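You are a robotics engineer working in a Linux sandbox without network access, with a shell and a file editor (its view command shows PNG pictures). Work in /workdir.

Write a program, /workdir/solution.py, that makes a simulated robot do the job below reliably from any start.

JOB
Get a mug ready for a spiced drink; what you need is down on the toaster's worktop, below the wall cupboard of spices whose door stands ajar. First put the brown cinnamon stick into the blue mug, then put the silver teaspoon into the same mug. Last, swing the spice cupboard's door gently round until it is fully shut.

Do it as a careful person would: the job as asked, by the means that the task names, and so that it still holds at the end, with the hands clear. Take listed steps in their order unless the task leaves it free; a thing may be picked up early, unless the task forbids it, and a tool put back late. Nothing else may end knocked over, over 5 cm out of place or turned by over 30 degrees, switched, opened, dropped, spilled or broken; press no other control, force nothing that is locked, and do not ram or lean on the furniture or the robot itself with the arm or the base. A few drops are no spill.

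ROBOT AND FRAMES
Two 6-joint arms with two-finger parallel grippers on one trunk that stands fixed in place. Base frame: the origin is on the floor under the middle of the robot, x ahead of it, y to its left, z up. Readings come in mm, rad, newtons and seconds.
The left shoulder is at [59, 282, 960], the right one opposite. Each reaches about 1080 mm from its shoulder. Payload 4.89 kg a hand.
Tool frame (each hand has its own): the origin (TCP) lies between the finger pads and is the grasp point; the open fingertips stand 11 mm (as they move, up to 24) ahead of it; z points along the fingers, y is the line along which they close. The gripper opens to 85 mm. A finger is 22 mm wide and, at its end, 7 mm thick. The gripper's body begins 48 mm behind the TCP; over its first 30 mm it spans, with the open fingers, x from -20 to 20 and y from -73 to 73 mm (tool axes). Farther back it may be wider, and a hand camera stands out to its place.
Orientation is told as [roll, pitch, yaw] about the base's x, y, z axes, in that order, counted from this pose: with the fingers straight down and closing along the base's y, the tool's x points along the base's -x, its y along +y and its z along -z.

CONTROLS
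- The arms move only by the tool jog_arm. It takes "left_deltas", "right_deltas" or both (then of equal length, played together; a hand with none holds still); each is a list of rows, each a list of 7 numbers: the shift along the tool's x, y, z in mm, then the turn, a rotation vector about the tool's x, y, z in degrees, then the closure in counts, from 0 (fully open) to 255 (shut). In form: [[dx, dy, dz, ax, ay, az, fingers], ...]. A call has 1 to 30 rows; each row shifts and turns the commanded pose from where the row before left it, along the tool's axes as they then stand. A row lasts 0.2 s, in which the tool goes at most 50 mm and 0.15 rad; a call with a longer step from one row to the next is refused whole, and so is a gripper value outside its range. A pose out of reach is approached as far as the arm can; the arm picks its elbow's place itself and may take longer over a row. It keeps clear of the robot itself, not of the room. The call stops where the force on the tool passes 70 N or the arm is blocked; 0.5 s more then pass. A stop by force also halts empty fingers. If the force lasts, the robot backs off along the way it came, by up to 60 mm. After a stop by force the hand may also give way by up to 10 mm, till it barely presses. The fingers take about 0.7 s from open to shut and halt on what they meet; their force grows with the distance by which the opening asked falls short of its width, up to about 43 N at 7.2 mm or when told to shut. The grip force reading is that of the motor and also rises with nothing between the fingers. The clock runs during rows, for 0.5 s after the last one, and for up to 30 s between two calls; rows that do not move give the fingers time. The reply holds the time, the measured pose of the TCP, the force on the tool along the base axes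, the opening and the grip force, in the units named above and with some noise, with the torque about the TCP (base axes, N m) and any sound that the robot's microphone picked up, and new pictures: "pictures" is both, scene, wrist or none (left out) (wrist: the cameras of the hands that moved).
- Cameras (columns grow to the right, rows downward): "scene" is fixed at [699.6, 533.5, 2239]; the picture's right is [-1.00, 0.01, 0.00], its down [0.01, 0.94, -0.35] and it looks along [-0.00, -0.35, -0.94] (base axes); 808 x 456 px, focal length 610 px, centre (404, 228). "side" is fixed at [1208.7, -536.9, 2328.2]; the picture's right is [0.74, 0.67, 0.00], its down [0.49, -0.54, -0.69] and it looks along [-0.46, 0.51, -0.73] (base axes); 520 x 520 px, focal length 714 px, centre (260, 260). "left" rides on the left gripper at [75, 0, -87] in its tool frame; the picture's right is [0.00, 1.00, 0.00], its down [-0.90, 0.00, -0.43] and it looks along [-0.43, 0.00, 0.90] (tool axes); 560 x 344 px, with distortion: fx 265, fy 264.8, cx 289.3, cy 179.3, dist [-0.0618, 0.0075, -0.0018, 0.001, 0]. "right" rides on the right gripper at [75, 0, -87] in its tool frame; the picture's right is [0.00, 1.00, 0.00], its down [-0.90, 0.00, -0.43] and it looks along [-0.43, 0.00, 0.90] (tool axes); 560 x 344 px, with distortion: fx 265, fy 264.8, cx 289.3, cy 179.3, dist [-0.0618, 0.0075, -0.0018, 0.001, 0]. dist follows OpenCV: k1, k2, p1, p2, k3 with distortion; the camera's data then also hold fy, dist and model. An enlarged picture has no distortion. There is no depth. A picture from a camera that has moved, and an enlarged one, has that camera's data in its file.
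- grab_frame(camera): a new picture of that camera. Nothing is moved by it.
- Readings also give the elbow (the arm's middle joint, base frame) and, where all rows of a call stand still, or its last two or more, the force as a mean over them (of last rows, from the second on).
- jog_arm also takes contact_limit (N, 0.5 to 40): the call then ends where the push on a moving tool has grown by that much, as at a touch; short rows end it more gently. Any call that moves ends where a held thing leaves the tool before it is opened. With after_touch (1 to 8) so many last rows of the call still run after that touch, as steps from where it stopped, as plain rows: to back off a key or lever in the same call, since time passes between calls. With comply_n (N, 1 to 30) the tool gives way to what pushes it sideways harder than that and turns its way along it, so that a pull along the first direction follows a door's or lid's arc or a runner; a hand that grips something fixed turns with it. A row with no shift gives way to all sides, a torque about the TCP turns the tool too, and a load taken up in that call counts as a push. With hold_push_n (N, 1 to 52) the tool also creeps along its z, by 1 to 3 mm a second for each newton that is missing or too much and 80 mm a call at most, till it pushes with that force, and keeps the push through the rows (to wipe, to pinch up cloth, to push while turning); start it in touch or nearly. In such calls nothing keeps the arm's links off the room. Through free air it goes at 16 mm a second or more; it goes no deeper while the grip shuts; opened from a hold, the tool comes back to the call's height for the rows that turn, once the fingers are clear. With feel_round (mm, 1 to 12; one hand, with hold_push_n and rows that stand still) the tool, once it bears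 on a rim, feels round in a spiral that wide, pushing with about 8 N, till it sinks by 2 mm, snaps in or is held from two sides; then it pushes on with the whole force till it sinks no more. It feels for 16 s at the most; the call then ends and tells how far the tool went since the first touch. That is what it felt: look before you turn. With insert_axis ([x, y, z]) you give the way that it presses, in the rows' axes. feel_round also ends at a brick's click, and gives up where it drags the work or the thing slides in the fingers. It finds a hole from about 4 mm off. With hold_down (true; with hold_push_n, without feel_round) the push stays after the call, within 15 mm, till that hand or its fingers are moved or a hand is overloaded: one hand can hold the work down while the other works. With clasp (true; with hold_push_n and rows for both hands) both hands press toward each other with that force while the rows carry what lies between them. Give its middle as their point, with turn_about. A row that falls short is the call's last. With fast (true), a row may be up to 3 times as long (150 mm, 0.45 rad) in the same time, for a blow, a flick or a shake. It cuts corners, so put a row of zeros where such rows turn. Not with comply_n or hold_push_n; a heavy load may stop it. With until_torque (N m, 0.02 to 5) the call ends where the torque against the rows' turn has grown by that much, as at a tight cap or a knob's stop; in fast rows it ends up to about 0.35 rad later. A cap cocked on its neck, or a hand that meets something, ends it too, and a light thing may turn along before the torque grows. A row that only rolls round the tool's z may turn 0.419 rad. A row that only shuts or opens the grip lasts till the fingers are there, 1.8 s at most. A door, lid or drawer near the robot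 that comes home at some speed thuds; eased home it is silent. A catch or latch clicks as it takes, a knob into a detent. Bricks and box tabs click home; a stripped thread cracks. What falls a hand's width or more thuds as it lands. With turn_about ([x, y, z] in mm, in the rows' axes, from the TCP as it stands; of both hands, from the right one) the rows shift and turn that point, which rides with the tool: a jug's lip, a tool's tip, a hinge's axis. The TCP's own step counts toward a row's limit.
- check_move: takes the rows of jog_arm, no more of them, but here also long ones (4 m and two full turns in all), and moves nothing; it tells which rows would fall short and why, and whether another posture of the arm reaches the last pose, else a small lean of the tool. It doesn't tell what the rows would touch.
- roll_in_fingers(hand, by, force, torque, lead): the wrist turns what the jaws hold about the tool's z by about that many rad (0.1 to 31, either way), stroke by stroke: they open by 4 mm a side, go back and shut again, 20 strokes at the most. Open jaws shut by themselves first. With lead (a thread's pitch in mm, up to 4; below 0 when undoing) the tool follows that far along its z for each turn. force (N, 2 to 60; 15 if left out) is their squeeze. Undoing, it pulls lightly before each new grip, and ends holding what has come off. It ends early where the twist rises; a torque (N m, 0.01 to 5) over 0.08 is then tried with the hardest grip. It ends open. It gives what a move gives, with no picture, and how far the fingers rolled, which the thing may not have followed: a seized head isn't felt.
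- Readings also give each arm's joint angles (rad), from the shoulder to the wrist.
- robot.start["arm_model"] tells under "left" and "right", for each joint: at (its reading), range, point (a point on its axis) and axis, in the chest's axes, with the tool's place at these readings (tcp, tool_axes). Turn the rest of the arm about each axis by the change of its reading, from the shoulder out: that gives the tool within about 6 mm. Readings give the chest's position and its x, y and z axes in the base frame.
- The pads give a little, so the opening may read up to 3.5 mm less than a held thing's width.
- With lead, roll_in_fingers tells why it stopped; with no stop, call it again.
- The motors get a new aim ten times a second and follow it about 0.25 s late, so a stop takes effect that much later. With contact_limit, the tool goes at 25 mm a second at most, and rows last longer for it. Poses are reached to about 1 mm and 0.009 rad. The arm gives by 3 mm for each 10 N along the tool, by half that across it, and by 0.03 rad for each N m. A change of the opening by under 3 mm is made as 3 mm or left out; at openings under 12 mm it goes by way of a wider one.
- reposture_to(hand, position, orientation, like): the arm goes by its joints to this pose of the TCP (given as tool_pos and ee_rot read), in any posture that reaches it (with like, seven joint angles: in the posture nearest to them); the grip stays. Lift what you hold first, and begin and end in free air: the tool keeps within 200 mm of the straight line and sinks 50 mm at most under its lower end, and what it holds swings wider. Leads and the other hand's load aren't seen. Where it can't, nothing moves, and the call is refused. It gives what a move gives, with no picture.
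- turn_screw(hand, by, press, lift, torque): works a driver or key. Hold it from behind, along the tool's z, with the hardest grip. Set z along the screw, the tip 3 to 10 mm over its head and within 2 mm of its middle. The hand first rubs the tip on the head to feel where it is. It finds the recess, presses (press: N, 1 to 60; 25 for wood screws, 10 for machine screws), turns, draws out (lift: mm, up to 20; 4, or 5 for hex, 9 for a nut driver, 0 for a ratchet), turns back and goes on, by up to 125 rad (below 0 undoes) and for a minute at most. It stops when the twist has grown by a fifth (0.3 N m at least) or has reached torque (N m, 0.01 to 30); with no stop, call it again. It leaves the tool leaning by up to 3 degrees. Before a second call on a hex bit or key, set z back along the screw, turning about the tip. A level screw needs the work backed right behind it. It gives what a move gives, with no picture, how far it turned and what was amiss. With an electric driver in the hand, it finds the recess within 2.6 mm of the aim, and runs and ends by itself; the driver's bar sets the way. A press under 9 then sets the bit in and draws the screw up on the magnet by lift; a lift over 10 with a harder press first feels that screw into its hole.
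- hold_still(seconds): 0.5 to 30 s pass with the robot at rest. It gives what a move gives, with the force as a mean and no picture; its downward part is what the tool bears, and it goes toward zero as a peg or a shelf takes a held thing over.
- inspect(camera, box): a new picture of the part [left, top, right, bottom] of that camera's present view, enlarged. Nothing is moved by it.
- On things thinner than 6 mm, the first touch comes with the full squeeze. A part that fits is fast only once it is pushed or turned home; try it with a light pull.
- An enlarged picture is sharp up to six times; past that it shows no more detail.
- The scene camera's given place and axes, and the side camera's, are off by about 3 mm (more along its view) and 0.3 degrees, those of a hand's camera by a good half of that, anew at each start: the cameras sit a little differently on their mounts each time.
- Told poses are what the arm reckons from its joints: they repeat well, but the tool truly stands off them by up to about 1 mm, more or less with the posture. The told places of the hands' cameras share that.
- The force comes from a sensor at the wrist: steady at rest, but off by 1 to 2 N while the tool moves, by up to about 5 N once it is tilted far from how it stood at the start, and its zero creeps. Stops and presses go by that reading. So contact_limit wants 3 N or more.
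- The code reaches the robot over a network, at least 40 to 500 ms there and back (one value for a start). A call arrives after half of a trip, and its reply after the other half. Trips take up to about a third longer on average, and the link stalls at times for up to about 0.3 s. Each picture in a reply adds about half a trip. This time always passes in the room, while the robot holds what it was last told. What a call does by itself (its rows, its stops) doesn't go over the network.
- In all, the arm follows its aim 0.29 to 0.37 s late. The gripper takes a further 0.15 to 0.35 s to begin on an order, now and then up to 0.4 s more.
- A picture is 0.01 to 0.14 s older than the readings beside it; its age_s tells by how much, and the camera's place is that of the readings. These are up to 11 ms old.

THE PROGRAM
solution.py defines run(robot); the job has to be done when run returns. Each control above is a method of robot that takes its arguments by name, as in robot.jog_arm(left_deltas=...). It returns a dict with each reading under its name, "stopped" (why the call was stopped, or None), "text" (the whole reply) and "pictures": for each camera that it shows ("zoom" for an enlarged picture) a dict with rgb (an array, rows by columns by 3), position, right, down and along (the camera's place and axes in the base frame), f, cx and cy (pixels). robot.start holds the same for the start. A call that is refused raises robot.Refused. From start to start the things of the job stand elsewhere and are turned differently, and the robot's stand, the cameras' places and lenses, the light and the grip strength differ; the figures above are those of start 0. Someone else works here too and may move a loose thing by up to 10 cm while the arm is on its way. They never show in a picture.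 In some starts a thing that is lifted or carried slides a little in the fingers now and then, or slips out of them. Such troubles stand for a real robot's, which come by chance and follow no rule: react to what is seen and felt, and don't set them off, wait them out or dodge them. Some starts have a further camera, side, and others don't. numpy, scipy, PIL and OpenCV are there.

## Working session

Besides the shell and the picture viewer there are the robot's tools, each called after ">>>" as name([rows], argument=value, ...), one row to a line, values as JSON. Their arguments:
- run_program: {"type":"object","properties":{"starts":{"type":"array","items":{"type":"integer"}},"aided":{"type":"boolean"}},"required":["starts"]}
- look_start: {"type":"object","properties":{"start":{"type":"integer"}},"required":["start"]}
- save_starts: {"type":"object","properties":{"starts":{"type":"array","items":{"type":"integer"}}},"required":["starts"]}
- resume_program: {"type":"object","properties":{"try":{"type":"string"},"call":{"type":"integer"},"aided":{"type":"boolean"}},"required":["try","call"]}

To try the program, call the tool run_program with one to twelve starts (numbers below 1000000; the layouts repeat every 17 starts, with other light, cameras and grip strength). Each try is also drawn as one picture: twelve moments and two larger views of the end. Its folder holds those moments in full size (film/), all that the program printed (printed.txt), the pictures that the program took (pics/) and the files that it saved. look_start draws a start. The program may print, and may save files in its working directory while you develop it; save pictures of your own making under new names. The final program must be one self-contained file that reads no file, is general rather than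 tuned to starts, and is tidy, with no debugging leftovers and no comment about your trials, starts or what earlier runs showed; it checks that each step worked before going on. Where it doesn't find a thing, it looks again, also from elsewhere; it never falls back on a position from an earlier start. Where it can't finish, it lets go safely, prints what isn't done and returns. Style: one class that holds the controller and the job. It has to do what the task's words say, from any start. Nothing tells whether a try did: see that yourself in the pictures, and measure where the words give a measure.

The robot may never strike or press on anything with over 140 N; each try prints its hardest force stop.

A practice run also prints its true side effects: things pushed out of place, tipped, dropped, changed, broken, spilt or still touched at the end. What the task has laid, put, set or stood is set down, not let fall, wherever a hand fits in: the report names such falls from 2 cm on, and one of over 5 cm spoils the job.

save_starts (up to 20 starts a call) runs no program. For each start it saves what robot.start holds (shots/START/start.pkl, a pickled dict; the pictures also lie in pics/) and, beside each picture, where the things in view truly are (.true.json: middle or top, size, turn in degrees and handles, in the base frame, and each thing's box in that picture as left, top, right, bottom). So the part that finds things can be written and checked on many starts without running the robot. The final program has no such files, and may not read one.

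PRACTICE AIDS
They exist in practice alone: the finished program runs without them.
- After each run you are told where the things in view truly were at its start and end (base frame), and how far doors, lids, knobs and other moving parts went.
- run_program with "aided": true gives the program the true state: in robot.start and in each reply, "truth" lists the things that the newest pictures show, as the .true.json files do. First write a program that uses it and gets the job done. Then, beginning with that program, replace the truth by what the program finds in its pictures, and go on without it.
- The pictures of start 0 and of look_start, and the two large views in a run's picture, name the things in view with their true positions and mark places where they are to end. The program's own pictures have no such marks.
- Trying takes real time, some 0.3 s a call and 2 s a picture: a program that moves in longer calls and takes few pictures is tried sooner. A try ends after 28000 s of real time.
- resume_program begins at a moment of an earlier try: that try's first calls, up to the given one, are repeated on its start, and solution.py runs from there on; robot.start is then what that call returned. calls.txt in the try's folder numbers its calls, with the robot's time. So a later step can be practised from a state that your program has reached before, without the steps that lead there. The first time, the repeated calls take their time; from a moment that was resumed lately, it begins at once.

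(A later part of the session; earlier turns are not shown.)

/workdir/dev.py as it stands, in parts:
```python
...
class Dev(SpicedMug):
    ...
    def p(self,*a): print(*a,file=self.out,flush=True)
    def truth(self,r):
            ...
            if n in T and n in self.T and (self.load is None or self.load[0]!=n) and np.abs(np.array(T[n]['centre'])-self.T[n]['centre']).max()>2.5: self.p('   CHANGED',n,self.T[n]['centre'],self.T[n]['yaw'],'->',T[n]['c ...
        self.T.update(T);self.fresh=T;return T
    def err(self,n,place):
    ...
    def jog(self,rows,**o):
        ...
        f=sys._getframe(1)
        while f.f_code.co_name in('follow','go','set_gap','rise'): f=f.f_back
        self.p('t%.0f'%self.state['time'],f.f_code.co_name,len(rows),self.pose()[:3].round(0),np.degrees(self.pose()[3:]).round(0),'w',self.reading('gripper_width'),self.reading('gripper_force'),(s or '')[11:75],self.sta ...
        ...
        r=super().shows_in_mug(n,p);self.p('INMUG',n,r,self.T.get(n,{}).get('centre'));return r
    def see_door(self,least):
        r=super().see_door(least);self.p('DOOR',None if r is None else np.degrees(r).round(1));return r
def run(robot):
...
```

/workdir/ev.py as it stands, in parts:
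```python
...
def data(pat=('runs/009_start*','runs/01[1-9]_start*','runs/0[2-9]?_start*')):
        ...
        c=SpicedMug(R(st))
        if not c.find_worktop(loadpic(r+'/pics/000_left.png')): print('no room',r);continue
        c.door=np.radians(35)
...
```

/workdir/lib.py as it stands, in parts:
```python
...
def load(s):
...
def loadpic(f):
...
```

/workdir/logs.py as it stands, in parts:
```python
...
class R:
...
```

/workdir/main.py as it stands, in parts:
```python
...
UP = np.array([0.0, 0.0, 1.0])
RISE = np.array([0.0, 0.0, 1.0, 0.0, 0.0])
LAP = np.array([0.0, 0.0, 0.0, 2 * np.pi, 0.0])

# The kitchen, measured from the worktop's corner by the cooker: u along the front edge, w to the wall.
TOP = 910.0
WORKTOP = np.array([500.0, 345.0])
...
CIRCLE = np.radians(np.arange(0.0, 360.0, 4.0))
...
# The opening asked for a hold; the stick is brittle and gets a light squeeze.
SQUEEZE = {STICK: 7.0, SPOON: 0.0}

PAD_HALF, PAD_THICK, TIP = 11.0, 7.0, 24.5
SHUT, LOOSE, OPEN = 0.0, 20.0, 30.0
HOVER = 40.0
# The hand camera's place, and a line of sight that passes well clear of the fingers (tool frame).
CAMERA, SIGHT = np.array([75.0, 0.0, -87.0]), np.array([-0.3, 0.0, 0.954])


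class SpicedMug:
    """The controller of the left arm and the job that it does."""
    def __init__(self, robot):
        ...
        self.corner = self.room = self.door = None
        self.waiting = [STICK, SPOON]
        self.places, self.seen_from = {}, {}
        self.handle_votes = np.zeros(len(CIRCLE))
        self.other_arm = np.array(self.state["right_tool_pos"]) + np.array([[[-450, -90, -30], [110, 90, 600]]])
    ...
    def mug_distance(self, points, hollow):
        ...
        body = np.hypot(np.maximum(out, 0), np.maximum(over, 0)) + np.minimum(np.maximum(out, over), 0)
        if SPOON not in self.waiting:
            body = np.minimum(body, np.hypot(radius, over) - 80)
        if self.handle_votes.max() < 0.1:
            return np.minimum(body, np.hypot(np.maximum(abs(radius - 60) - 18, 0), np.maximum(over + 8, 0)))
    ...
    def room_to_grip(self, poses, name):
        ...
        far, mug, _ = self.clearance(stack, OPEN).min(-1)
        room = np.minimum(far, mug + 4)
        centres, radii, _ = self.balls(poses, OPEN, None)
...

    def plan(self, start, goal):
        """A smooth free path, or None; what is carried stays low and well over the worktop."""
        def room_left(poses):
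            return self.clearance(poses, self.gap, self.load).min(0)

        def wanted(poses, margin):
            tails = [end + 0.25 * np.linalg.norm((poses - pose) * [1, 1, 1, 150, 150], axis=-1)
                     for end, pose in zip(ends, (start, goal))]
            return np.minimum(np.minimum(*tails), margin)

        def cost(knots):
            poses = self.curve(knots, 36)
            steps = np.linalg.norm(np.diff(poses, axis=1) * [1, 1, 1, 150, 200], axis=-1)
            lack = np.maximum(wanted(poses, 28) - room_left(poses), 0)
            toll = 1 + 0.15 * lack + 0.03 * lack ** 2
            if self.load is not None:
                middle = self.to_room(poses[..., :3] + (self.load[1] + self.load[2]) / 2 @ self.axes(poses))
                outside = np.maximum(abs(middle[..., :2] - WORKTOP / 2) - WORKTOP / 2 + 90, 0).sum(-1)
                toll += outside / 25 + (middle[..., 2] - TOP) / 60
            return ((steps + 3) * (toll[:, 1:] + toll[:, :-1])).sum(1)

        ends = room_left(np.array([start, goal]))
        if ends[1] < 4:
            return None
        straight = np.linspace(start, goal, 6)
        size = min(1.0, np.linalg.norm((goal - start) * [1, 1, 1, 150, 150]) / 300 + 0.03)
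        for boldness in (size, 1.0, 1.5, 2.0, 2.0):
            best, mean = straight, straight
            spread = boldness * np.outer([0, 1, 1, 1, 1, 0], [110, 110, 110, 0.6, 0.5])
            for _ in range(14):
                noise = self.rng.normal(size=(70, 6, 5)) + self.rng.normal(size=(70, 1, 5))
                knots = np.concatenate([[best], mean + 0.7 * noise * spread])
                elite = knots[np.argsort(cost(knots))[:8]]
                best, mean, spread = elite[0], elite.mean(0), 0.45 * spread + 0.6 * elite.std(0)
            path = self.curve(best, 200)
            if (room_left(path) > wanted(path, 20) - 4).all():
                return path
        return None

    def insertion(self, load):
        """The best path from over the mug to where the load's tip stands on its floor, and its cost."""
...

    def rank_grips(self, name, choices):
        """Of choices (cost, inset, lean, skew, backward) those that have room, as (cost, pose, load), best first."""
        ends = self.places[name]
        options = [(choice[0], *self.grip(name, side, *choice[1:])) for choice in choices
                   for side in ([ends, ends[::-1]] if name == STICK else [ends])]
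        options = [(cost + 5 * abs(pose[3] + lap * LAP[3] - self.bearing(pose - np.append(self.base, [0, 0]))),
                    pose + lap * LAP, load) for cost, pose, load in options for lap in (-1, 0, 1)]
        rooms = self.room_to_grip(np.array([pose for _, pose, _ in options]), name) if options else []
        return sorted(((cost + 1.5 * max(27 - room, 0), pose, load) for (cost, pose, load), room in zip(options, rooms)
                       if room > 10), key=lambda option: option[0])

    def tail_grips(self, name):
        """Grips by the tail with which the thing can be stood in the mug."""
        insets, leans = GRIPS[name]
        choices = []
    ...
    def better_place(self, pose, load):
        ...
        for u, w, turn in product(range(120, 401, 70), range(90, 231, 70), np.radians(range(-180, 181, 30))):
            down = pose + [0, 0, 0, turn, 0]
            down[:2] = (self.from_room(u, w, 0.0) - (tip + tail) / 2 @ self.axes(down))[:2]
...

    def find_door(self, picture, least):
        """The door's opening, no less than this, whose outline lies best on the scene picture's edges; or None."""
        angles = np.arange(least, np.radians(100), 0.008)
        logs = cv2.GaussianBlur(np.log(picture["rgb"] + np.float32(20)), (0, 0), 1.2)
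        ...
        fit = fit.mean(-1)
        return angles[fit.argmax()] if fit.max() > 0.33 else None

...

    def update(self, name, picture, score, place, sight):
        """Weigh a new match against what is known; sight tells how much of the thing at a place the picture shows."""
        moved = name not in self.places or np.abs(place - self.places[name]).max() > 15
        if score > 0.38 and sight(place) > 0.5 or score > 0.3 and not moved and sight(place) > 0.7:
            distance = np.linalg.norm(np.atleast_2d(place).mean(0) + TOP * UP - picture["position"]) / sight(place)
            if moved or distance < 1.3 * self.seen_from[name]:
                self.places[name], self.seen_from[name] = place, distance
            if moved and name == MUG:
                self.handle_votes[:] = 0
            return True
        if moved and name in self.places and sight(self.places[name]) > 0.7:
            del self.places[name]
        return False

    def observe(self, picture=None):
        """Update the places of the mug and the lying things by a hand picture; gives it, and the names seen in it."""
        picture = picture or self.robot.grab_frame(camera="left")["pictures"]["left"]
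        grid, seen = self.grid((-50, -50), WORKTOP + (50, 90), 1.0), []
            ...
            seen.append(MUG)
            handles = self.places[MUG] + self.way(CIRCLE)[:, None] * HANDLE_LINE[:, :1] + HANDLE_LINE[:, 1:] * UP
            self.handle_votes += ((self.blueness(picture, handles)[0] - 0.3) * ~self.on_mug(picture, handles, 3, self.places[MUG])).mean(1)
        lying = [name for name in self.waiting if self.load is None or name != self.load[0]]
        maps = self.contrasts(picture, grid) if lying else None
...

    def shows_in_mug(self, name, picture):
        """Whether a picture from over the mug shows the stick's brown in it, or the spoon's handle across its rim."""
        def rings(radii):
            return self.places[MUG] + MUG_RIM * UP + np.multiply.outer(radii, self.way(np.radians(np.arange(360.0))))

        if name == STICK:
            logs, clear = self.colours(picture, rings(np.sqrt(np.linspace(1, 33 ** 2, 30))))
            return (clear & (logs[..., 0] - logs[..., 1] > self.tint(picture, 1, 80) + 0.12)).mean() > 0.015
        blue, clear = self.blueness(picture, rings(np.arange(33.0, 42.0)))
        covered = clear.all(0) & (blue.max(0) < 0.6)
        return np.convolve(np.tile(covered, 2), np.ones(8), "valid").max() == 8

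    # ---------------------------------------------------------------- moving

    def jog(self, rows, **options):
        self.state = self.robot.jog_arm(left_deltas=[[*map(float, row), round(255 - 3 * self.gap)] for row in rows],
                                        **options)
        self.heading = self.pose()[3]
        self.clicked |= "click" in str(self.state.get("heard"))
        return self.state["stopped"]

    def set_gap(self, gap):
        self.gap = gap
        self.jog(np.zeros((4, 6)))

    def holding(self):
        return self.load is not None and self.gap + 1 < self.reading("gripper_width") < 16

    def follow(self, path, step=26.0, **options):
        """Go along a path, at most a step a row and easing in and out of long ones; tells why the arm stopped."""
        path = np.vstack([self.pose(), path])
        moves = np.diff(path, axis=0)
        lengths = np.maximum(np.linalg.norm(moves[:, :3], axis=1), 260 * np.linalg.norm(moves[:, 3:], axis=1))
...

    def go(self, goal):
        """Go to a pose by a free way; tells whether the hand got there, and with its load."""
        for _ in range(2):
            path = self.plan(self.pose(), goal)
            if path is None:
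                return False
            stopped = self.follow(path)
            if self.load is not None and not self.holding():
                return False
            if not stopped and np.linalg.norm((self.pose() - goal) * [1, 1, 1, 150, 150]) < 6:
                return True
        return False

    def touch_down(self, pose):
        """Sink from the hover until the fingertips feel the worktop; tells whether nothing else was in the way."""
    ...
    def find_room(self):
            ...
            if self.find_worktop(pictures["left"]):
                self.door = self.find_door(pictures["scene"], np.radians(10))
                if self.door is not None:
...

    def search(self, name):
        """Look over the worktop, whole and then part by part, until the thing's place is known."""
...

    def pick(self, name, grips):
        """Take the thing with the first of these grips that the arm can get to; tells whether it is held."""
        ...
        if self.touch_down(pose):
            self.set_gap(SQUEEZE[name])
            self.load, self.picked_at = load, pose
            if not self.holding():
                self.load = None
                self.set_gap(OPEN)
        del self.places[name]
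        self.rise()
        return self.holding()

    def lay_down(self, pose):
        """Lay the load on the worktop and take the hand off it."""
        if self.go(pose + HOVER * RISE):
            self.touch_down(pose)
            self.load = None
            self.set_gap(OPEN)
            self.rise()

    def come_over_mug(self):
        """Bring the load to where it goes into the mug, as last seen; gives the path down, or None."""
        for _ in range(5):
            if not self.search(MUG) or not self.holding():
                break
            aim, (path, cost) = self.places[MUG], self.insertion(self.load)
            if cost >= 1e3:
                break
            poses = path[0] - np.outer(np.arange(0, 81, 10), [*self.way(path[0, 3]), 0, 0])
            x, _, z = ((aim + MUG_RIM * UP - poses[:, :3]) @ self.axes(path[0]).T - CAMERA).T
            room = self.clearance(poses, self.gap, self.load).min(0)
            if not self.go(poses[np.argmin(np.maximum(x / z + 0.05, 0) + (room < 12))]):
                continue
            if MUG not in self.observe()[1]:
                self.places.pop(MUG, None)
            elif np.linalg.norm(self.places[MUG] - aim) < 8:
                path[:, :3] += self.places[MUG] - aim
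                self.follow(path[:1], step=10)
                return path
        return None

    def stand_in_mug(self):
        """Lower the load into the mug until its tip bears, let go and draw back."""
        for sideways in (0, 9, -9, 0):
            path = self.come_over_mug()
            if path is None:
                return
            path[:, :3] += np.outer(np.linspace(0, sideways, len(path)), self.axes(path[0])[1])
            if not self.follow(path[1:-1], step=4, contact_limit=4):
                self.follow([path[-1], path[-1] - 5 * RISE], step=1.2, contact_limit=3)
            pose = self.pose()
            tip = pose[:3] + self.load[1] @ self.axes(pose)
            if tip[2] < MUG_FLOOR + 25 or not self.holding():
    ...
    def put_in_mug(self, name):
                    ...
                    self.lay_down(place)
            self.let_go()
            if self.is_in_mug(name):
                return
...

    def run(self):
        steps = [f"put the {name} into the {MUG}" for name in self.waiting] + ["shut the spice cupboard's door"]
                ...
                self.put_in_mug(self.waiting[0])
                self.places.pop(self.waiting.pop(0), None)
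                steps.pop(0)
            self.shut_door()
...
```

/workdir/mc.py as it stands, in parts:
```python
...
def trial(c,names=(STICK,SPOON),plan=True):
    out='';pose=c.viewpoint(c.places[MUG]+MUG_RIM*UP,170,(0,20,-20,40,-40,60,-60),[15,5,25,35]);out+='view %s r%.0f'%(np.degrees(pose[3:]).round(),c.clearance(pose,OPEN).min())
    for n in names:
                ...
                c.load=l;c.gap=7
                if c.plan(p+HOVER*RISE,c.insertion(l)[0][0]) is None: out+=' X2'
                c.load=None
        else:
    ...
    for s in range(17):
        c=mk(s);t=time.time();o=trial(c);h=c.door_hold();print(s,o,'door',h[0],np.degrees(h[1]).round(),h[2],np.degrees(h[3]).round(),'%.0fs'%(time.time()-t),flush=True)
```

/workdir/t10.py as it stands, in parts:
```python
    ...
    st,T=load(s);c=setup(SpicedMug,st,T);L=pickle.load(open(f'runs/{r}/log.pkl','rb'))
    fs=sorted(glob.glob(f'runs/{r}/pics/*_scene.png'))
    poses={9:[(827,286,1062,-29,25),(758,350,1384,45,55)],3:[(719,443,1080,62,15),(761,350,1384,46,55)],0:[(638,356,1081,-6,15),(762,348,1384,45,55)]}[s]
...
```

View /workdir/v1.png

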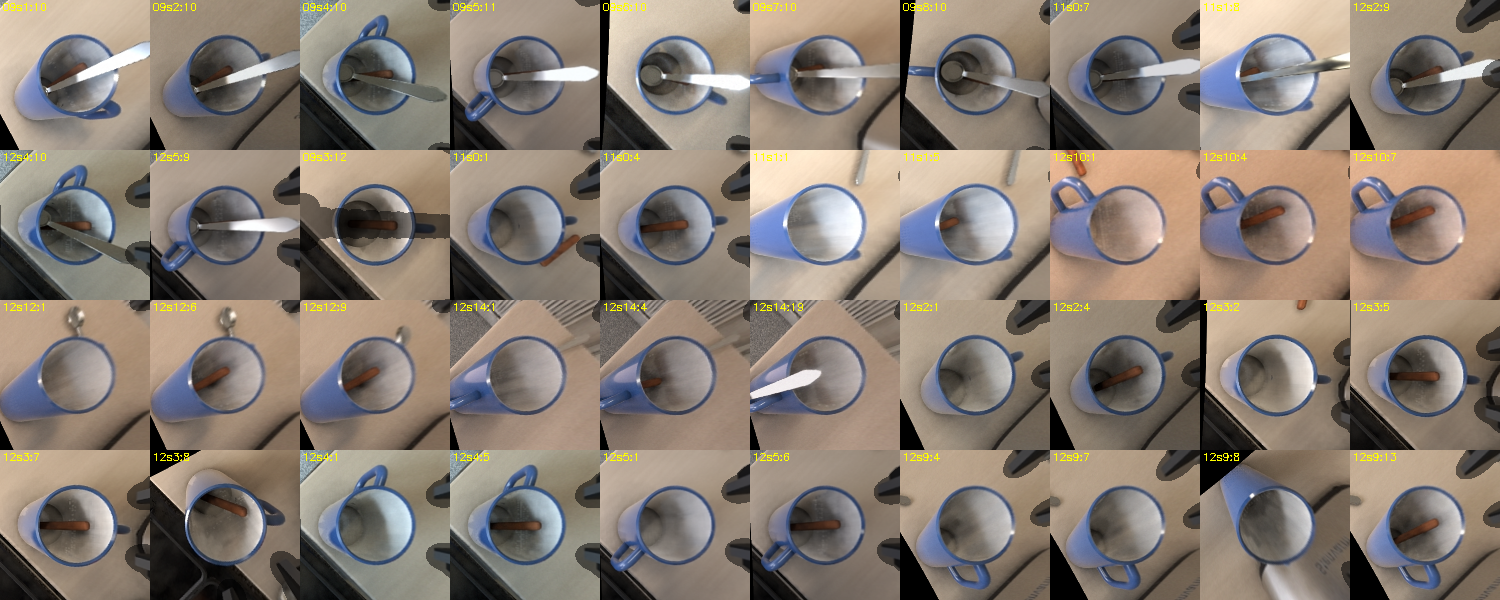

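```bash
cd /workdir && cat > t12.py <<'E'
from ev import *
D=pickle.load(open('t11.pkl','rb'));c=SpicedMug(R(load(0)[0]));out=[]
for r,k,pl,ins,l,c.room,c.corner in D:
    c.state=l['state'];c.load=l['load'];p=l['pic']
    if c.load is not None: continue
    rings=lambda radii: pl+MUG_RIM*UP+np.multiply.outer(radii,c.way(np.radians(np.arange(0.,360,2))))
    logs,clear=c.colours(p,rings(np.sqrt(np.linspace(1,33**2,30))));br=(clear&(logs[...,0]-logs[...,1]>c.tint(p,1,80)+.12)).mean()
    blue,clear=c.blueness(p,rings(np.arange(33.,42)));cov=np.where(clear.all(0),blue.max(0),1)
    cov=np.max([np.roll(cov,s) for s in range(-2,3)],0)
    logs,clear=c.colours(p,rings(np.arange(45.,56)))
    strip=np.minimum(*(np.linalg.norm(logs-np.roll(logs,s,1),axis=-1) for s in(-10,10)))*clear
    strip=np.median(strip,0);strip=np.max([np.roll(strip,s) for s in range(-3,4)],0)
    sc=strip*(cov<.6);i=sc.argmax()
    out.append((ins[1],ins[0],'%s:%d br%.3f sp%.2f cov%.2f'%(r[1:].replace('_start','s'),k,br,sc[i],cov[i] if sc[i] else cov.min())))
for key in((True,True),(False,True),(False,False)): print(key,' | '.join(o[2] for o in out if o[:2]==key))
E
python t12.py
```

```text
(True, True) 09s1:10 br0.053 sp0.71 cov0.00 | 09s2:10 br0.071 sp0.91 cov0.12 | 09s4:10 br0.071 sp0.43 cov0.00 | 09s5:11 br0.008 sp1.15 cov0.00 | 09s6:10 br0.004 sp0.92 cov0.32 | 09s7:10 br0.029 sp0.52 cov0.11 | 09s8:10 br0.014 sp0.60 cov0.09 | 11s0:7 br0.002 sp0.93 cov0.23 | 11s1:8 br0.028 sp2.06 cov0.00 | 12s2:9 br0.072 sp1.42 cov0.05 | 12s4:10 br0.085 sp0.79 cov0.00 | 12s5:9 br0.000 sp1.02 cov0.00
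(False, True) 11s0:4 br0.122 sp0.00 cov0.75 | 11s1:5 br0.038 sp0.00 cov0.83 | 12s10:4 br0.112 sp0.05 cov0.44 | 12s10:7 br0.110 sp0.05 cov0.50 | 12s12:6 br0.099 sp0.05 cov0.48 | 12s12:9 br0.100 sp0.05 cov0.48 | 12s14:4 br0.038 sp0.00 cov0.61 | 12s14:19 br0.000 sp1.01 cov0.02 | 12s2:4 br0.126 sp0.00 cov1.00 | 12s3:5 br0.127 sp0.00 cov1.00 | 12s3:7 br0.128 sp0.00 cov0.98 | 12s3:8 br0.101 sp0.00 cov0.64 | 12s4:5 br0.122 sp0.00 cov1.00 | 12s5:6 br0.122 sp0.00 cov1.00 | 12s9:13 br0.121 sp0.08 cov0.19 | 12s9:38 br0.110 sp0.79 cov0.09
(False, False) 11s0:1 br0.000 sp0.00 cov1.00 | 11s1:1 br0.000 sp0.13 cov0.56 | 12s10:1 br0.000 sp0.04 cov0.58 | 12s12:1 br0.000 sp0.03 cov0.47 | 12s14:1 br0.000 sp0.00 cov0.61 | 12s2:1 br0.000 sp0.00 cov1.00 | 12s3:2 br0.000 sp0.31 cov0.28 | 12s4:1 br0.000 sp0.00 cov1.00 | 12s5:1 br0.000 sp0.00 cov1.00 | 12s9:4 br0.000 sp0.08 cov0.24 | 12s9:7 br0.000 sp0.07 cov0.40 | 12s9:8 br0.000 sp0.00 cov0.72
```

```bash
cd /workdir && cat > t13.py <<'E'
from ev import *
import main,re
src=open('main.py').read().replace("return angles[fit.argmax()] if fit.max() > 0.33 else None","return np.degrees(angles[fit.argmax()]).round(1),fit.max().round(2)")
ns={};exec(src,ns)
for r in sorted(glob.glob('runs/01[12]_start*')):
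    s=int(r.split('start')[1]);st,T=load(s%17);c=ns['SpicedMug'](R(st));c.find_worktop(loadpic(r+'/pics/000_left.png'))
    print(r[5:],[tuple(map(float,c.find_door(loadpic(f),np.radians(10)))) for f in sorted(glob.glob(r+'/pics/*_scene.png'))])
E
python t13.py; cut -c1-150 runs/012_start{2,4,5}/dev.txt | grep -E "CHANGED|PICK|NO PLAN|OBS.* pick|left the|LOST"
```

```text
011_start0 [(33.8, 0.49), (33.8, 0.51), (76.0, 0.21)]
011_start1 [(35.2, 0.53), (35.2, 0.55), (10.0, 0.2)]
012_start10 [(36.1, 0.62), (36.1, 0.68), (11.8, 0.44)]
012_start12 [(35.7, 0.5), (35.7, 0.63), (10.0, 0.45)]
012_start14 [(34.8, 0.63), (34.8, 0.7), (45.3, 0.19)]
012_start2 [(34.8, 0.51), (34.8, 0.55), (98.9, 0.23)]
012_start3 [(34.8, 0.43), (34.8, 0.49), (10.0, 0.36)]
012_start4 [(35.2, 0.52), (35.2, 0.57), (42.1, 0.16)]
012_start5 [(34.8, 0.46), (34.8, 0.55), (70.5, 0.19)]
012_start9 [(35.2, 0.57), (34.8, 0.63), (65.5, 0.67), (65.5, 0.67), (65.5, 0.67), (65.5, 0.67)]
PICK cinnamon stick cost 34 [-159.  -50.] room 40
  OBS2 pick  | blue 0.18 v0.5   | cinn 0.81 v0.9 SEEN e-2.4,-0.4,1 | teas 0.42 v0.9 SEEN e-344.8,-102.8,-80
PICKED True
  OBS3 come_over_mug  | blue 0.76 v0.9 SEEN e1.4 | teas 0.17 v0.1 LOST 
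PICK teaspoon cost 27 [127. -20.] room 61
  OBS7 pick  | blue 0.12 v0.4   | teas 0.74 v1.0 SEEN e1.0,-0.4,1
PICKED True
   CHANGED teaspoon [802.0, 343.0, 980.0] -5.0 -> [808.0, 345.0, 976.0] -3.0 59
PICK cinnamon stick cost 30 [-126.  -50.] room 40
   CHANGED cinnamon stick [771.0, 145.0, 914.0] 54.0 -> [710.0, 197.0, 914.0] 49.0 0
  OBS2 pick  | blue 0.09 v0.8   | cinn 0.95 v1.0 SEEN e1.5,0.5,-0 | teas 0.53 v0.9 SEEN e13.8,-6.1,4
PICKED False
PICK cinnamon stick cost 30 [-131.  -50.] room 33
  OBS3 pick  | blue 0.10 v0.7   | cinn 0.93 v1.0 SEEN e1.2,0.7,-0 | teas 0.41 v0.8 SEEN e5.3,-2.3,1
PICKED True
   CHANGED cinnamon stick [552.0, 419.0, 951.0] 178.0 -> [555.0, 419.0, 950.0] 179.0 58
PICK teaspoon cost 66 [45.  0.] room 11
  OBS6 pick  | blue 0.09 v0.4   | teas 0.16 v0.0 LOST 
PICKED False
PICK teaspoon cost 26 [ 29. -10.] room 34
  OBS8 pick  | blue 0.09 v0.6   | teas 0.67 v0.9 SEEN e3.0,-2.4,-0
PICKED True
   CHANGED teaspoon [550.0, 423.0, 980.0] 44.0 -> [553.0, 426.0, 973.0] 41.0 55
PICK cinnamon stick cost 36 [ 74. -42.] room 37
   CHANGED cinnamon stick [839.0, 60.0, 914.0] 71.0 -> [873.0, 118.0, 914.0] 69.0 0
  OBS2 pick  | blue 0.08 v0.4   | cinn 0.29 v0.3 LOST  | teas 0.24 v0.2  
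PICKED False
PICK cinnamon stick cost 41 [-118.  -50.] room 33
  OBS4 pick  | blue 0.07 v0.4   | cinn 0.95 v1.0 SEEN e2.7,-0.7,0 | teas 0.55 v0.9 SEEN e-4.3,5.1,5
   CHANGED cinnamon stick [873.0, 118.0, 914.0] 69.0 -> [876.0, 117.0, 915.0] 61.0 0
PICKED True
   CHANGED cinnamon stick [613.0, 389.0, 951.0] 176.0 -> [617.0, 389.0, 949.0] 176.0 55
PICK teaspoon cost 24 [-136.  -20.] room 61
  OBS7 pick  | blue 0.11 v0.6   | teas 0.60 v0.9 SEEN e-3.3,1.5,-0
PICKED True
   CHANGED teaspoon [614.0, 388.0, 980.0] -1.0 -> [620.0, 390.0, 973.0] 0.0 56
```

```bash
cd /workdir && cp main.py main_v1.py && python - <<'E'
s=open('main.py').read()
def sub(a,b,new):
    global s
    i=s.index(a);j=s.index(b,i);s=s[:i]+new+s[j:]
def rep(a,b):
    global s
    assert a in s,a
    s=s.replace(a,b)
rep("LAP = np.array([0.0, 0.0, 0.0, 2 * np.pi, 0.0])\n","TURN = np.array([0.0, 0.0, 0.0, 1.0, 0.0])\n# Weights that make a length of a change of pose.\nSPAN = np.array([1.0, 1.0, 1.0, 150.0, 150.0])\n")
s=s.replace("* [1, 1, 1, 150, 150]","* SPAN")
rep("SQUEEZE = {STICK: 7.0, SPOON: 0.0}\n",'''SQUEEZE = {STICK: 7.0, SPOON: 0.0}
# The least score of a match. A place's doubt grows with the camera's distance and as sight and score fall.
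FOUND = {MUG: 0.4, STICK: 0.48, SPOON: 0.35}
SURE = 450.0
# Views of the worktop, whole and part by part: spot, distance, and the hand's turns and leans in degrees.
TURNS, LEANS = np.array([0, 20, -20, 40, -40, 60, -60]), np.array([15, 5, 25, 35])
VIEWS = [((250, 170), 330, TURNS + 20, LEANS + 10)]
VIEWS += [(spot, 250, TURNS, LEANS) for spot in ((120, 80), (400, 80), (400, 270), (230, 280), (70, 300))]
VIEWS += [((300, 200), 280, TURNS + 80, LEANS), ((200, 200), 280, TURNS - 70, LEANS)]
''')
rep("""        self.waiting = [STICK, SPOON]
        self.places, self.seen_from = {}, {}
""","""        self.waiting, self.stood = [STICK, SPOON], set()
        self.places, self.doubt = {}, {}
""")
rep("""        if SPOON not in self.waiting:
            body = np.minimum(body, np.hypot(radius, over) - 80)
""","""        if SPOON in self.stood:
            body = np.minimum(body, np.hypot(np.maximum(radius - 45, 0), np.maximum(abs(over - 15) - 20, 0)) - 17)
""")
rep("room = np.minimum(far, mug + 4)","room = np.minimum(far - 4, mug + 4)")
sub("    def plan(self","    def insertion(",'''    def plan(self, start, goal):
        """A smooth free path, or None; what is carried stays low and well over the worktop."""
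        def lack(poses, margins, slope):
            """How far poses fall short of the margins, which taper off to the room that the ends have."""
            tapers = [room + slope * np.linalg.norm((poses - end) * SPAN, axis=-1, keepdims=True)
                      for room, end in zip(at_ends, (start, goal))]
            room = np.moveaxis(self.clearance(poses, self.gap, self.load), 0, -1)
            return np.maximum(np.minimum(np.minimum(*tapers), margins) - room, 0)

        def cost(knots):
            poses = self.curve(knots, 36)
            steps = np.linalg.norm(np.diff(poses, axis=1) * SPAN, axis=-1)
            short = lack(poses, [45, 28, 28], 0.25)
            toll = 1 + (0.15 * short + 0.03 * short ** 2).sum(-1)
            if self.load is not None:
                middle = self.to_room(poses[..., :3] + (self.load[1] + self.load[2]) / 2 @ self.axes(poses))
                outside = np.maximum(abs(middle[..., :2] - WORKTOP / 2) - WORKTOP / 2 + 90, 0).sum(-1)
                toll += outside / 25 + (middle[..., 2] - TOP) / 60
            return ((steps + 3) * (toll[:, 1:] + toll[:, :-1])).sum(1)

        at_ends = self.clearance(np.array([start, goal]), self.gap, self.load).T
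        if at_ends[1].min() < 4:
            return None
        straight = np.linspace(start, goal, 6)
        size = min(1.0, np.linalg.norm((goal - start) * SPAN) / 300 + 0.03)
        for boldness, margin in ((size, 34), (1.0, 34), (1.5, 30), (0.6, 26), (2.0, 22), (1.0, 20)):
            best, mean = straight, straight
            spread = boldness * np.outer([0, 1, 1, 1, 1, 0], [110, 110, 110, 0.6, 0.5])
            for _ in range(14):
                noise = self.rng.normal(size=(70, 6, 5)) + self.rng.normal(size=(70, 1, 5))
                knots = np.concatenate([[best], mean + 0.7 * noise * spread])
                elite = knots[np.argsort(cost(knots))[:8]]
                best, mean, spread = elite[0], elite.mean(0), 0.45 * spread + 0.6 * elite.std(0)
            path = self.curve(best, 200)
            if lack(path, [margin, 20, 20], 0.1).max() < 4:
                return path
        return None

''')
sub("    def rank_grips(","    def tail_grips(",'''    def rank_grips(self, name, choices):
        """Of choices (cost, inset, lean, skew, backward) those that have room, as (cost, pose, load), best first."""
        ends = self.places[name]
        facing = self.bearing(ends[1] - self.base)
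        options = []
        for (cost, *choice), side, lap in product(choices, [ends, ends[::-1]] if name == STICK else [ends], (-1, 0, 1)):
            pose, load = self.grip(name, side, *choice)
            pose += 2 * np.pi * lap * TURN
            options.append((cost + 5 * abs(pose[3] - facing), pose, load))
        rooms = self.room_to_grip(np.array([pose for _, pose, _ in options]), name) if options else []
        return sorted(((cost + 1.5 * max(27 - room, 0), pose, load) for (cost, pose, load), room in zip(options, rooms)
                       if room > 10), key=lambda option: option[0])

''')
rep("down = pose + [0, 0, 0, turn, 0]","down = pose + turn * TURN")
sub("    def update(","    def observe(",'''    def update(self, name, picture, score, place, sight):
        """Weigh a new match against what is known; sight tells how much of the thing at a place the picture shows."""
        known, points = self.places.get(name), np.atleast_2d(place)
        same = known is not None and min(abs(points - known).max(), abs(points[::-1] - known).max()) < 20
        gone = known is None or not same and sight(known) > 0.7
        if score > FOUND[name] and sight(place) > 0.5 and (same or gone or score > 0.6):
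            doubt = np.linalg.norm(points.mean(0) + TOP * UP - picture["position"]) / (sight(place) * score)
            if not same or doubt < max(1.2 * self.doubt[name], SURE):
                self.places[name], self.doubt[name] = place, doubt
            if not same and name == MUG:
                self.handle_votes[:] = 0
            return True
        if gone:
            self.places.pop(name, None)
        return False

''')
rep("""            handles = self.places[MUG] + self.way(CIRCLE)[:, None] * HANDLE_LINE[:, :1] + HANDLE_LINE[:, 1:] * UP
            self.handle_votes += ((self.blueness(picture, handles)[0] - 0.3) * ~self.on_mug(picture, handles, 3, self.places[MUG])).mean(1)
""","""            handles = place + self.way(CIRCLE)[:, None] * HANDLE_LINE[:, :1] + HANDLE_LINE[:, 1:] * UP
            beside = ~self.on_mug(picture, handles, 3, place)
            self.handle_votes += ((self.blueness(picture, handles)[0] - 0.3) * beside).mean(1)
""")
sub("    def shows_in_mug(","    # ---------------------------------------------------------------- moving",'''    def shows_in_mug(self, name, picture):
        """Whether a picture from over the mug shows the stick's brown in it, or a strip across its rim and beyond."""
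        def rings(radii):
            return self.places[MUG] + MUG_RIM * UP + np.multiply.outer(radii, self.way(np.arange(180) * np.pi / 90))

        def spread(values, cells):
            return np.max([np.roll(values, shift) for shift in range(-cells, cells + 1)], 0)

        if name == STICK:
            logs, clear = self.colours(picture, rings(np.sqrt(np.linspace(1, 33 ** 2, 30))))
            return (clear & (logs[..., 0] - logs[..., 1] > self.tint(picture, 1, 80) + 0.12)).mean() > 0.01
        blue, clear = self.blueness(picture, rings(np.arange(33.0, 42.0)))
        covered = spread(np.where(clear, blue, 1).max(0), 2) < 0.5
        logs, clear = self.colours(picture, rings(np.arange(45.0, 56.0)))
        strip = np.minimum(*(np.linalg.norm(logs - np.roll(logs, shift, 1), axis=-1) for shift in (-10, 10)))
        return (covered & (spread(np.median(strip * clear, 0), 3) > 0.3)).any()

''')
sub("    def jog(","    def follow(",'''    def jog(self, rows, **options):
        """Play rows with the present opening and note what has changed; tells why the arm stopped."""
        fingers = round(255 - 3 * self.gap)
        self.state = self.robot.jog_arm(left_deltas=[[*map(float, row), fingers] for row in rows], **options)
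        self.heading = self.pose()[3]
        self.clicked |= "click" in str(self.state.get("heard"))
        if not self.holding():
            self.load = None
        return self.state["stopped"]

    def set_gap(self, gap):
        self.gap = gap
        self.jog(np.zeros((4, 6)))

    def holding(self):
        return self.gap + 1 < self.reading("gripper_width") < 16

''')
sub("    def go(","    def touch_down(",'''    def go(self, goal):
        """Go to a pose by a free way; tells whether the hand got there."""
        for _ in range(3):
            path = self.plan(self.pose(), goal)
            if path is None:
                return False
            if not self.follow(path) and np.linalg.norm((self.pose() - goal) * SPAN) < 6:
                return True
        return False

''')
sub("    def search(","    def pick(",'''    def look_at(self, name, turns=TURNS):
        """Observe a thing from close by; gives the picture if it shows the thing."""
        spot = np.atleast_2d(self.places[name]).mean(0) + (MUG_RIM if name == MUG else TOP) * UP
        if not self.go(self.viewpoint(spot, 180 if name == MUG else 220, turns, LEANS)):
            return None
        picture, seen = self.observe()
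        return picture if name in seen else None

    def search(self, name):
        """Look over the worktop until the thing's place is known, and look closer if that is in doubt."""
        for spot, *view in [(None,)] + VIEWS:
            if spot and self.go(self.viewpoint(self.from_room(*spot, TOP), *view)):
                self.observe()
            if name in self.places and self.doubt[name] > SURE:
                self.look_at(name)
            if name in self.places:
                return True
        return False

    def look_into_mug(self, turns=TURNS):
        """A picture from right over the mug, which is followed if it has moved."""
        for offset in (0, 0, 30, -30):
            if MUG not in self.places and not self.search(MUG):
                break
            aim, picture = self.places[MUG], self.look_at(MUG, turns + offset)
            if picture is None:
                self.places.pop(MUG, None)
            elif np.linalg.norm(self.places[MUG] - aim) < 25:
                return picture
        raise RuntimeError(f"the {MUG} is not to be found")

    def is_in_mug(self, name):
        return any(self.shows_in_mug(name, self.look_into_mug(TURNS + turn)) for turn in (0, 60, -60))

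''')
rep("""            self.set_gap(SQUEEZE[name])
            self.load, self.picked_at = load, pose
            if not self.holding():
                self.load = None
                self.set_gap(OPEN)
        del self.places[name]
        self.rise()
        return self.holding()
""","""            self.load, self.picked_at = load, pose
            self.set_gap(SQUEEZE[name])
            if self.load is None:
                self.set_gap(OPEN)
            else:
                self.stood.discard(name)
        del self.places[name]
        self.rise()
        return self.load is not None
""")
sub("    def lay_down(","    def run(self",'''    def lay_down(self, pose):
        """Lay the load on the worktop at this pose, or else right below, and take the hand off it."""
        arrived = any(self.go(pose + height * RISE) for height in (HOVER, 4 * HOVER))
        if self.load is not None:
            self.touch_down(pose if arrived else self.pose() - (self.pose()[2] - TOP - TIP) * RISE)
            self.load = None
            self.set_gap(OPEN)
            self.rise()

    def move_aside(self, name):
        """Lay a thing that can't be taken by its tail where it can."""
        grips = self.middle_grips(name)
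        if not grips:
            raise RuntimeError(f"the hand has no room to take the {name}")
        if self.pick(name, grips):
            place = self.better_place(self.picked_at, self.load)
            self.lay_down(self.picked_at if place is None else place)

    def come_over_mug(self):
        """Look at the mug once more and bring the load over it; gives the path down, or None."""
        heading = self.insertion(self.load)[0][0, 3]
        self.look_into_mug(TURNS + np.degrees(heading - self.bearing(self.places[MUG] - self.base)))
        if self.load is None:
            return None
        path, cost = self.insertion(self.load)
        return path if cost < 1e3 and self.go(path[0]) and self.load is not None else None

    def stand_in_mug(self):
        """Lower the load into the mug until its tip bears, let go and draw back."""
        name, tip, _ = self.load
        for sideways in (0, 9, -9, 0):
            path = self.come_over_mug()
            if path is None:
                break
            path[:, :3] += np.outer(np.linspace(0, sideways, len(path)), self.axes(path[0])[1])
            if not self.follow(path[1:-1], step=4, contact_limit=4):
                self.follow([path[-1], path[-1] - 5 * RISE], step=1.2, contact_limit=3)
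            pose = self.pose()
            if self.load is None or pose[2] + (tip @ self.axes(pose))[2] < MUG_FLOOR + 25:
                self.load = None
                self.stood.add(name)
                self.set_gap(LOOSE)
            self.follow(np.vstack([path[path[:, 2] > pose[2] + 3][::-1], path[:1]]), step=8)
            if self.load is None:
                break
        if self.load is not None:
            self.lay_down(self.picked_at)

    def put_in_mug(self, name):
        """Get one thing into the mug, starting afresh whenever it has been moved or has slipped."""
        for _ in range(15):
            self.gap = OPEN
            if MUG not in self.places or self.doubt[MUG] > SURE:
                self.look_into_mug()
            for thing in reversed(self.waiting):
                self.search(thing)
            if name not in self.places:
                if name in self.stood or self.is_in_mug(name):
                    return
                raise RuntimeError(f"the {name} is not to be found")
            if MUG not in self.places:
                continue
            grips = self.tail_grips(name)
            if not grips:
                self.move_aside(name)
            elif self.pick(name, grips):
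                self.stand_in_mug()
                self.gap = OPEN
                if self.is_in_mug(name):
                    return
        raise RuntimeError(f"the {name} could not be held")

    def see_door(self):
        """The door's opening in a new scene picture, or None if no open door shows in it."""
        return self.find_door(self.robot.grab_frame(camera="scene")["pictures"]["scene"])

    def shut_door(self):
        """Push the door round with the fingertips until it is felt and seen to be home, and draw back."""
        self.gap = SHUT
        self.door = self.see_door() or self.door
        for force in (8, 16, 28, 40):
            hold = self.door_hold()
            if not self.go(self.at_door(self.door, 45, *hold)):
                raise RuntimeError("the arm has no free way to the door")
            self.clicked = False
            arc = [self.at_door(angle, 0, *hold) for angle in np.linspace(self.door, np.radians(4), 12)]
            if not self.follow(arc, step=4, contact_limit=force):
                self.follow([self.at_door(0.0, -28, *hold)], step=1.5, contact_limit=force)
            short = (self.pose() - self.at_door(0.0, 0, *hold))[:3] @ self.door_axes(0.0)[1]
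            felt = np.arcsin(np.clip(short / hold[0], 0, 1))
            self.follow([self.at_door(felt, 120, *hold)], step=15)
            seen = self.see_door()
            if abs(short) < 22 and (self.clicked or force > 8 and seen is None):
                return
            self.door = seen or max(felt, np.radians(4))
        raise RuntimeError("the door does not go home")

''')
rep("""                self.places.pop(self.waiting.pop(0), None)
""","""                self.stood.add(self.waiting[0])
                self.places.pop(self.waiting.pop(0), None)
""")
rep("""            self.let_go()
""","""            if self.load is not None:
                self.lay_down(self.picked_at)
""")
rep('''    def find_door(self, picture, least):
        """The door's opening, no less than this, whose outline lies best on the scene picture's edges; or None."""
        angles = np.arange(least, np.radians(100), 0.008)''','''    def find_door(self, picture):
        """The opening at which the door's outline lies best on the scene picture's edges, or None if it isn't open."""
        angles = np.arange(np.radians(10), np.radians(100), 0.008)''')
rep("if fit.max() > 0.33 else None","if fit.max() > 0.33 and angles[fit.argmax()] > np.radians(14) else None")
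rep('self.find_door(pictures["scene"], np.radians(10))','self.find_door(pictures["scene"])')
open('main.py','w').write(s)
d=open('dev.py').read()
d=d.replace("def see_door(self,least):\n        r=super().see_door(least)","def see_door(self):\n        r=super().see_door()")
d=d.replace("f.f_code.co_name in('follow','go','set_gap','rise')","f.f_code.co_name in('follow','go','set_gap','rise','<genexpr>')")
d=d.replace("self.T.update(T);","if 'spice cupboard door' in T and 'spice cupboard door' in self.T and abs(T['spice cupboard door']['now']-self.T['spice cupboard door']['now'])>.15: self.p('   DOORMOVED',T['spice cupboard door']['now'])\n        self.T.update(T);")
open('dev.py','w').write(d)
m=open('mc.py').read()
m=m.replace("170,(0,20,-20,40,-40,60,-60),[15,5,25,35]","180,TURNS,LEANS")
m=m.replace("""                if c.plan(p+HOVER*RISE,c.insertion(l)[0][0]) is None: out+=' X2'
""","""                ins=c.insertion(l)[0][0];v=c.viewpoint(c.places[MUG]+MUG_RIM*UP,180,TURNS+np.degrees(ins[3]-c.bearing(c.places[MUG]-c.base)),LEANS)
                if c.plan(p+HOVER*RISE,v) is None: out+=' X2'
                if c.plan(v,ins) is None: out+=' X3'
""")
m=m.replace("h=c.door_hold();print(s,o,'door',h[0],np.degrees(h[1]).round(),h[2],np.degrees(h[3]).round(),","h=c.door_hold();c.stood={SPOON};c.gap=0;v=c.viewpoint(c.places[MUG]+MUG_RIM*UP,180,TURNS,LEANS);pa=c.plan(v,c.at_door(c.door,45,*h));print(s,o,'| door',None if pa is None else c.clearance(pa,0).min(1).round(),")
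open('mc.py','w').write(m)
E
python mc.py
```

```text
0 view [-6. 15.] r62 | cinn c43 [-38. -34.] in9 r32 | teas c23 [ 33. -10.] in16 r28 | door [ 29.  54. 198.] 7s
1 view [-29.  15.] r37 | cinn c34 [-142.  -50.] in9 r36 | teas c24 [102. -20.] in16 r42 | door [ 29.  49. 193.] 7s
2 view [-26.  15.] r38 | cinn c34 [-158.  -50.] in9 r36 | teas c27 [126. -20.] in16 r57 | door [ 29.  47. 191.] 6s
3 view [ 2. 15.] r62 | cinn c48 [-75. -34.] in9 r26 | teas MID c9 [23. 15.] r34 -> (array([320., 173.]), np.float64(83.0)) | door [ 29.  54. 198.] 5s
4 view [-0. 15.] r62 | cinn c30 [-126.  -50.] in9 r36 | teas c26 [ 28. -10.] in16 r30 | door [ 32.  54. 198.] 6s
5 view [-3. 15.] r54 | cinn c42 [ 71. -42.] in9 r23 | teas c24 [-135.  -20.] in16 r57 | door [ 32.  54. 198.] 6s
6 view [ 3. 15.] r62 | cinn c31 [-55. -42.] in9 r36 | teas c25 [-150.  -20.] in16 r57 | door [ 32.  54. 198.] 7s
7 view [-19.  15.] r40 | cinn c59 [161. -34.] in9 r24 | teas c27 [130. -20.] in16 r40 | door [ 32.  47. 191.] 6s
8 view [ 7. 15.] r62 | cinn c25 [ 39. -50.] in9 r27 | teas c31 [-35. -10.] in16 r20 | door [ 32.  54. 198.] 8s
9 view [-30.  25.] r37 | cinn c36 [-155.  -50.] in9 r36 | teas c27 [12.  0.] in6 r26 | door [ 29.  44. 178.] 6s
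10 view [-6. 25.] r37 | cinn c33 [-115.  -50.] in9 r36 | teas MID c6 [27.  0.] r25 -> (array([388., 164.]), np.float64(117.0)) | door [ 32.  47. 190.] 5s
11 view [10. 15.] r62 | cinn c52 [158. -50.] in9 r25 | teas c31 [-104.  -10.] in16 r27 | door [ 32.  54. 198.] 6s
12 view [-26.  35.] r41 | cinn c48 [-41. -50.] in9 r22 | teas c46 [ 71. -20.] in16 r12 | door [ 32.  41. 181.] 7s
13 view [ 2. 15.] r62 | cinn c39 [113. -42.] in9 r34 | teas c24 [ 51. -10.] in16 r33 | door [ 32.  53. 195.] 6s
14 view [-18.  35.] r40 | cinn c61 [-144.  -50.] in9 r36 | teas MID c0 [-24.   0.] r32 -> (array([390., 168.]), np.float64(96.0)) | door [ 32.  41. 181.] 5s
15 view [ 0. 15.] r41 | cinn c34 [130. -50.] in9 r34 | teas c22 [-104.  -20.] in16 r52 | door [ 32.  54. 195.] 6s
16 view [-0. 15.] r37 | cinn c54 [153. -50.] in9 r23 | teas MID c6 [-18.   0.] r37 -> (array([113.,  90.]), np.float64(-48.0)) | door [ 32.  42. 181.] 5s
```

```bash
cd /workdir && cat main.py dev.py > solution.py && cat > rep.py <<'E'
import sys,glob,re
for r in sorted(glob.glob('runs/%s_start*'%sys.argv[1]),key=lambda r:int(r.split('start')[1])):
    out=[];mx=0;mt=0
    for l in open(r+'/dev.txt'):
        l=l.rstrip()
        m=re.search(r'HELD d \[(.*)\] tilt (\S+)',l)
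        if m and 'stand_in' not in l: mx=max(mx,max(abs(float(x)) for x in m[1].split()));mt=max(mt,abs(float(m[2])))
        if l.startswith('PICK '): w=l.split();out.append('P:'+w[1][:4]+re.search(r'\[.*',l)[0].replace('room ','r').replace('.','').replace('  ',' '))
        elif l.startswith('PICKED False'): out.append('miss')
        elif 'NO PLAN' in l: out.append('NOPLAN')
        elif 'left the tool' in l: out.append('SLIP@'+l.split()[0]+l.split()[1])
        elif 'blocked' in l: out.append('BLOCKED@'+l.split()[0])
        elif l.startswith('INMUG'): out.append('in:'+('T' if 'True' in l else 'F'))
        elif l.startswith('DOOR '): out.append('door:'+l.split()[1])
        elif 'CHANGED blue' in l: out.append('MUGMOVED')
        elif 'DOORMOVED' in l and not any(o.startswith('door:') for o in out): out.append('DOORMOVED'+l.split()[1])
        elif 'thud' in l: out.append('thud@'+l.split()[0])
        elif 'OBS' in l and ' search' in l: out.append('s')
        elif ' lay_down' in l and out[-1]!='lay': out.append('lay')
        elif 'click' in l: out.append('click')
    print(r[5:],' '.join(out),'| held %.0f,%.0f'%(mx,mt))
E
```

```text
(no output)
```

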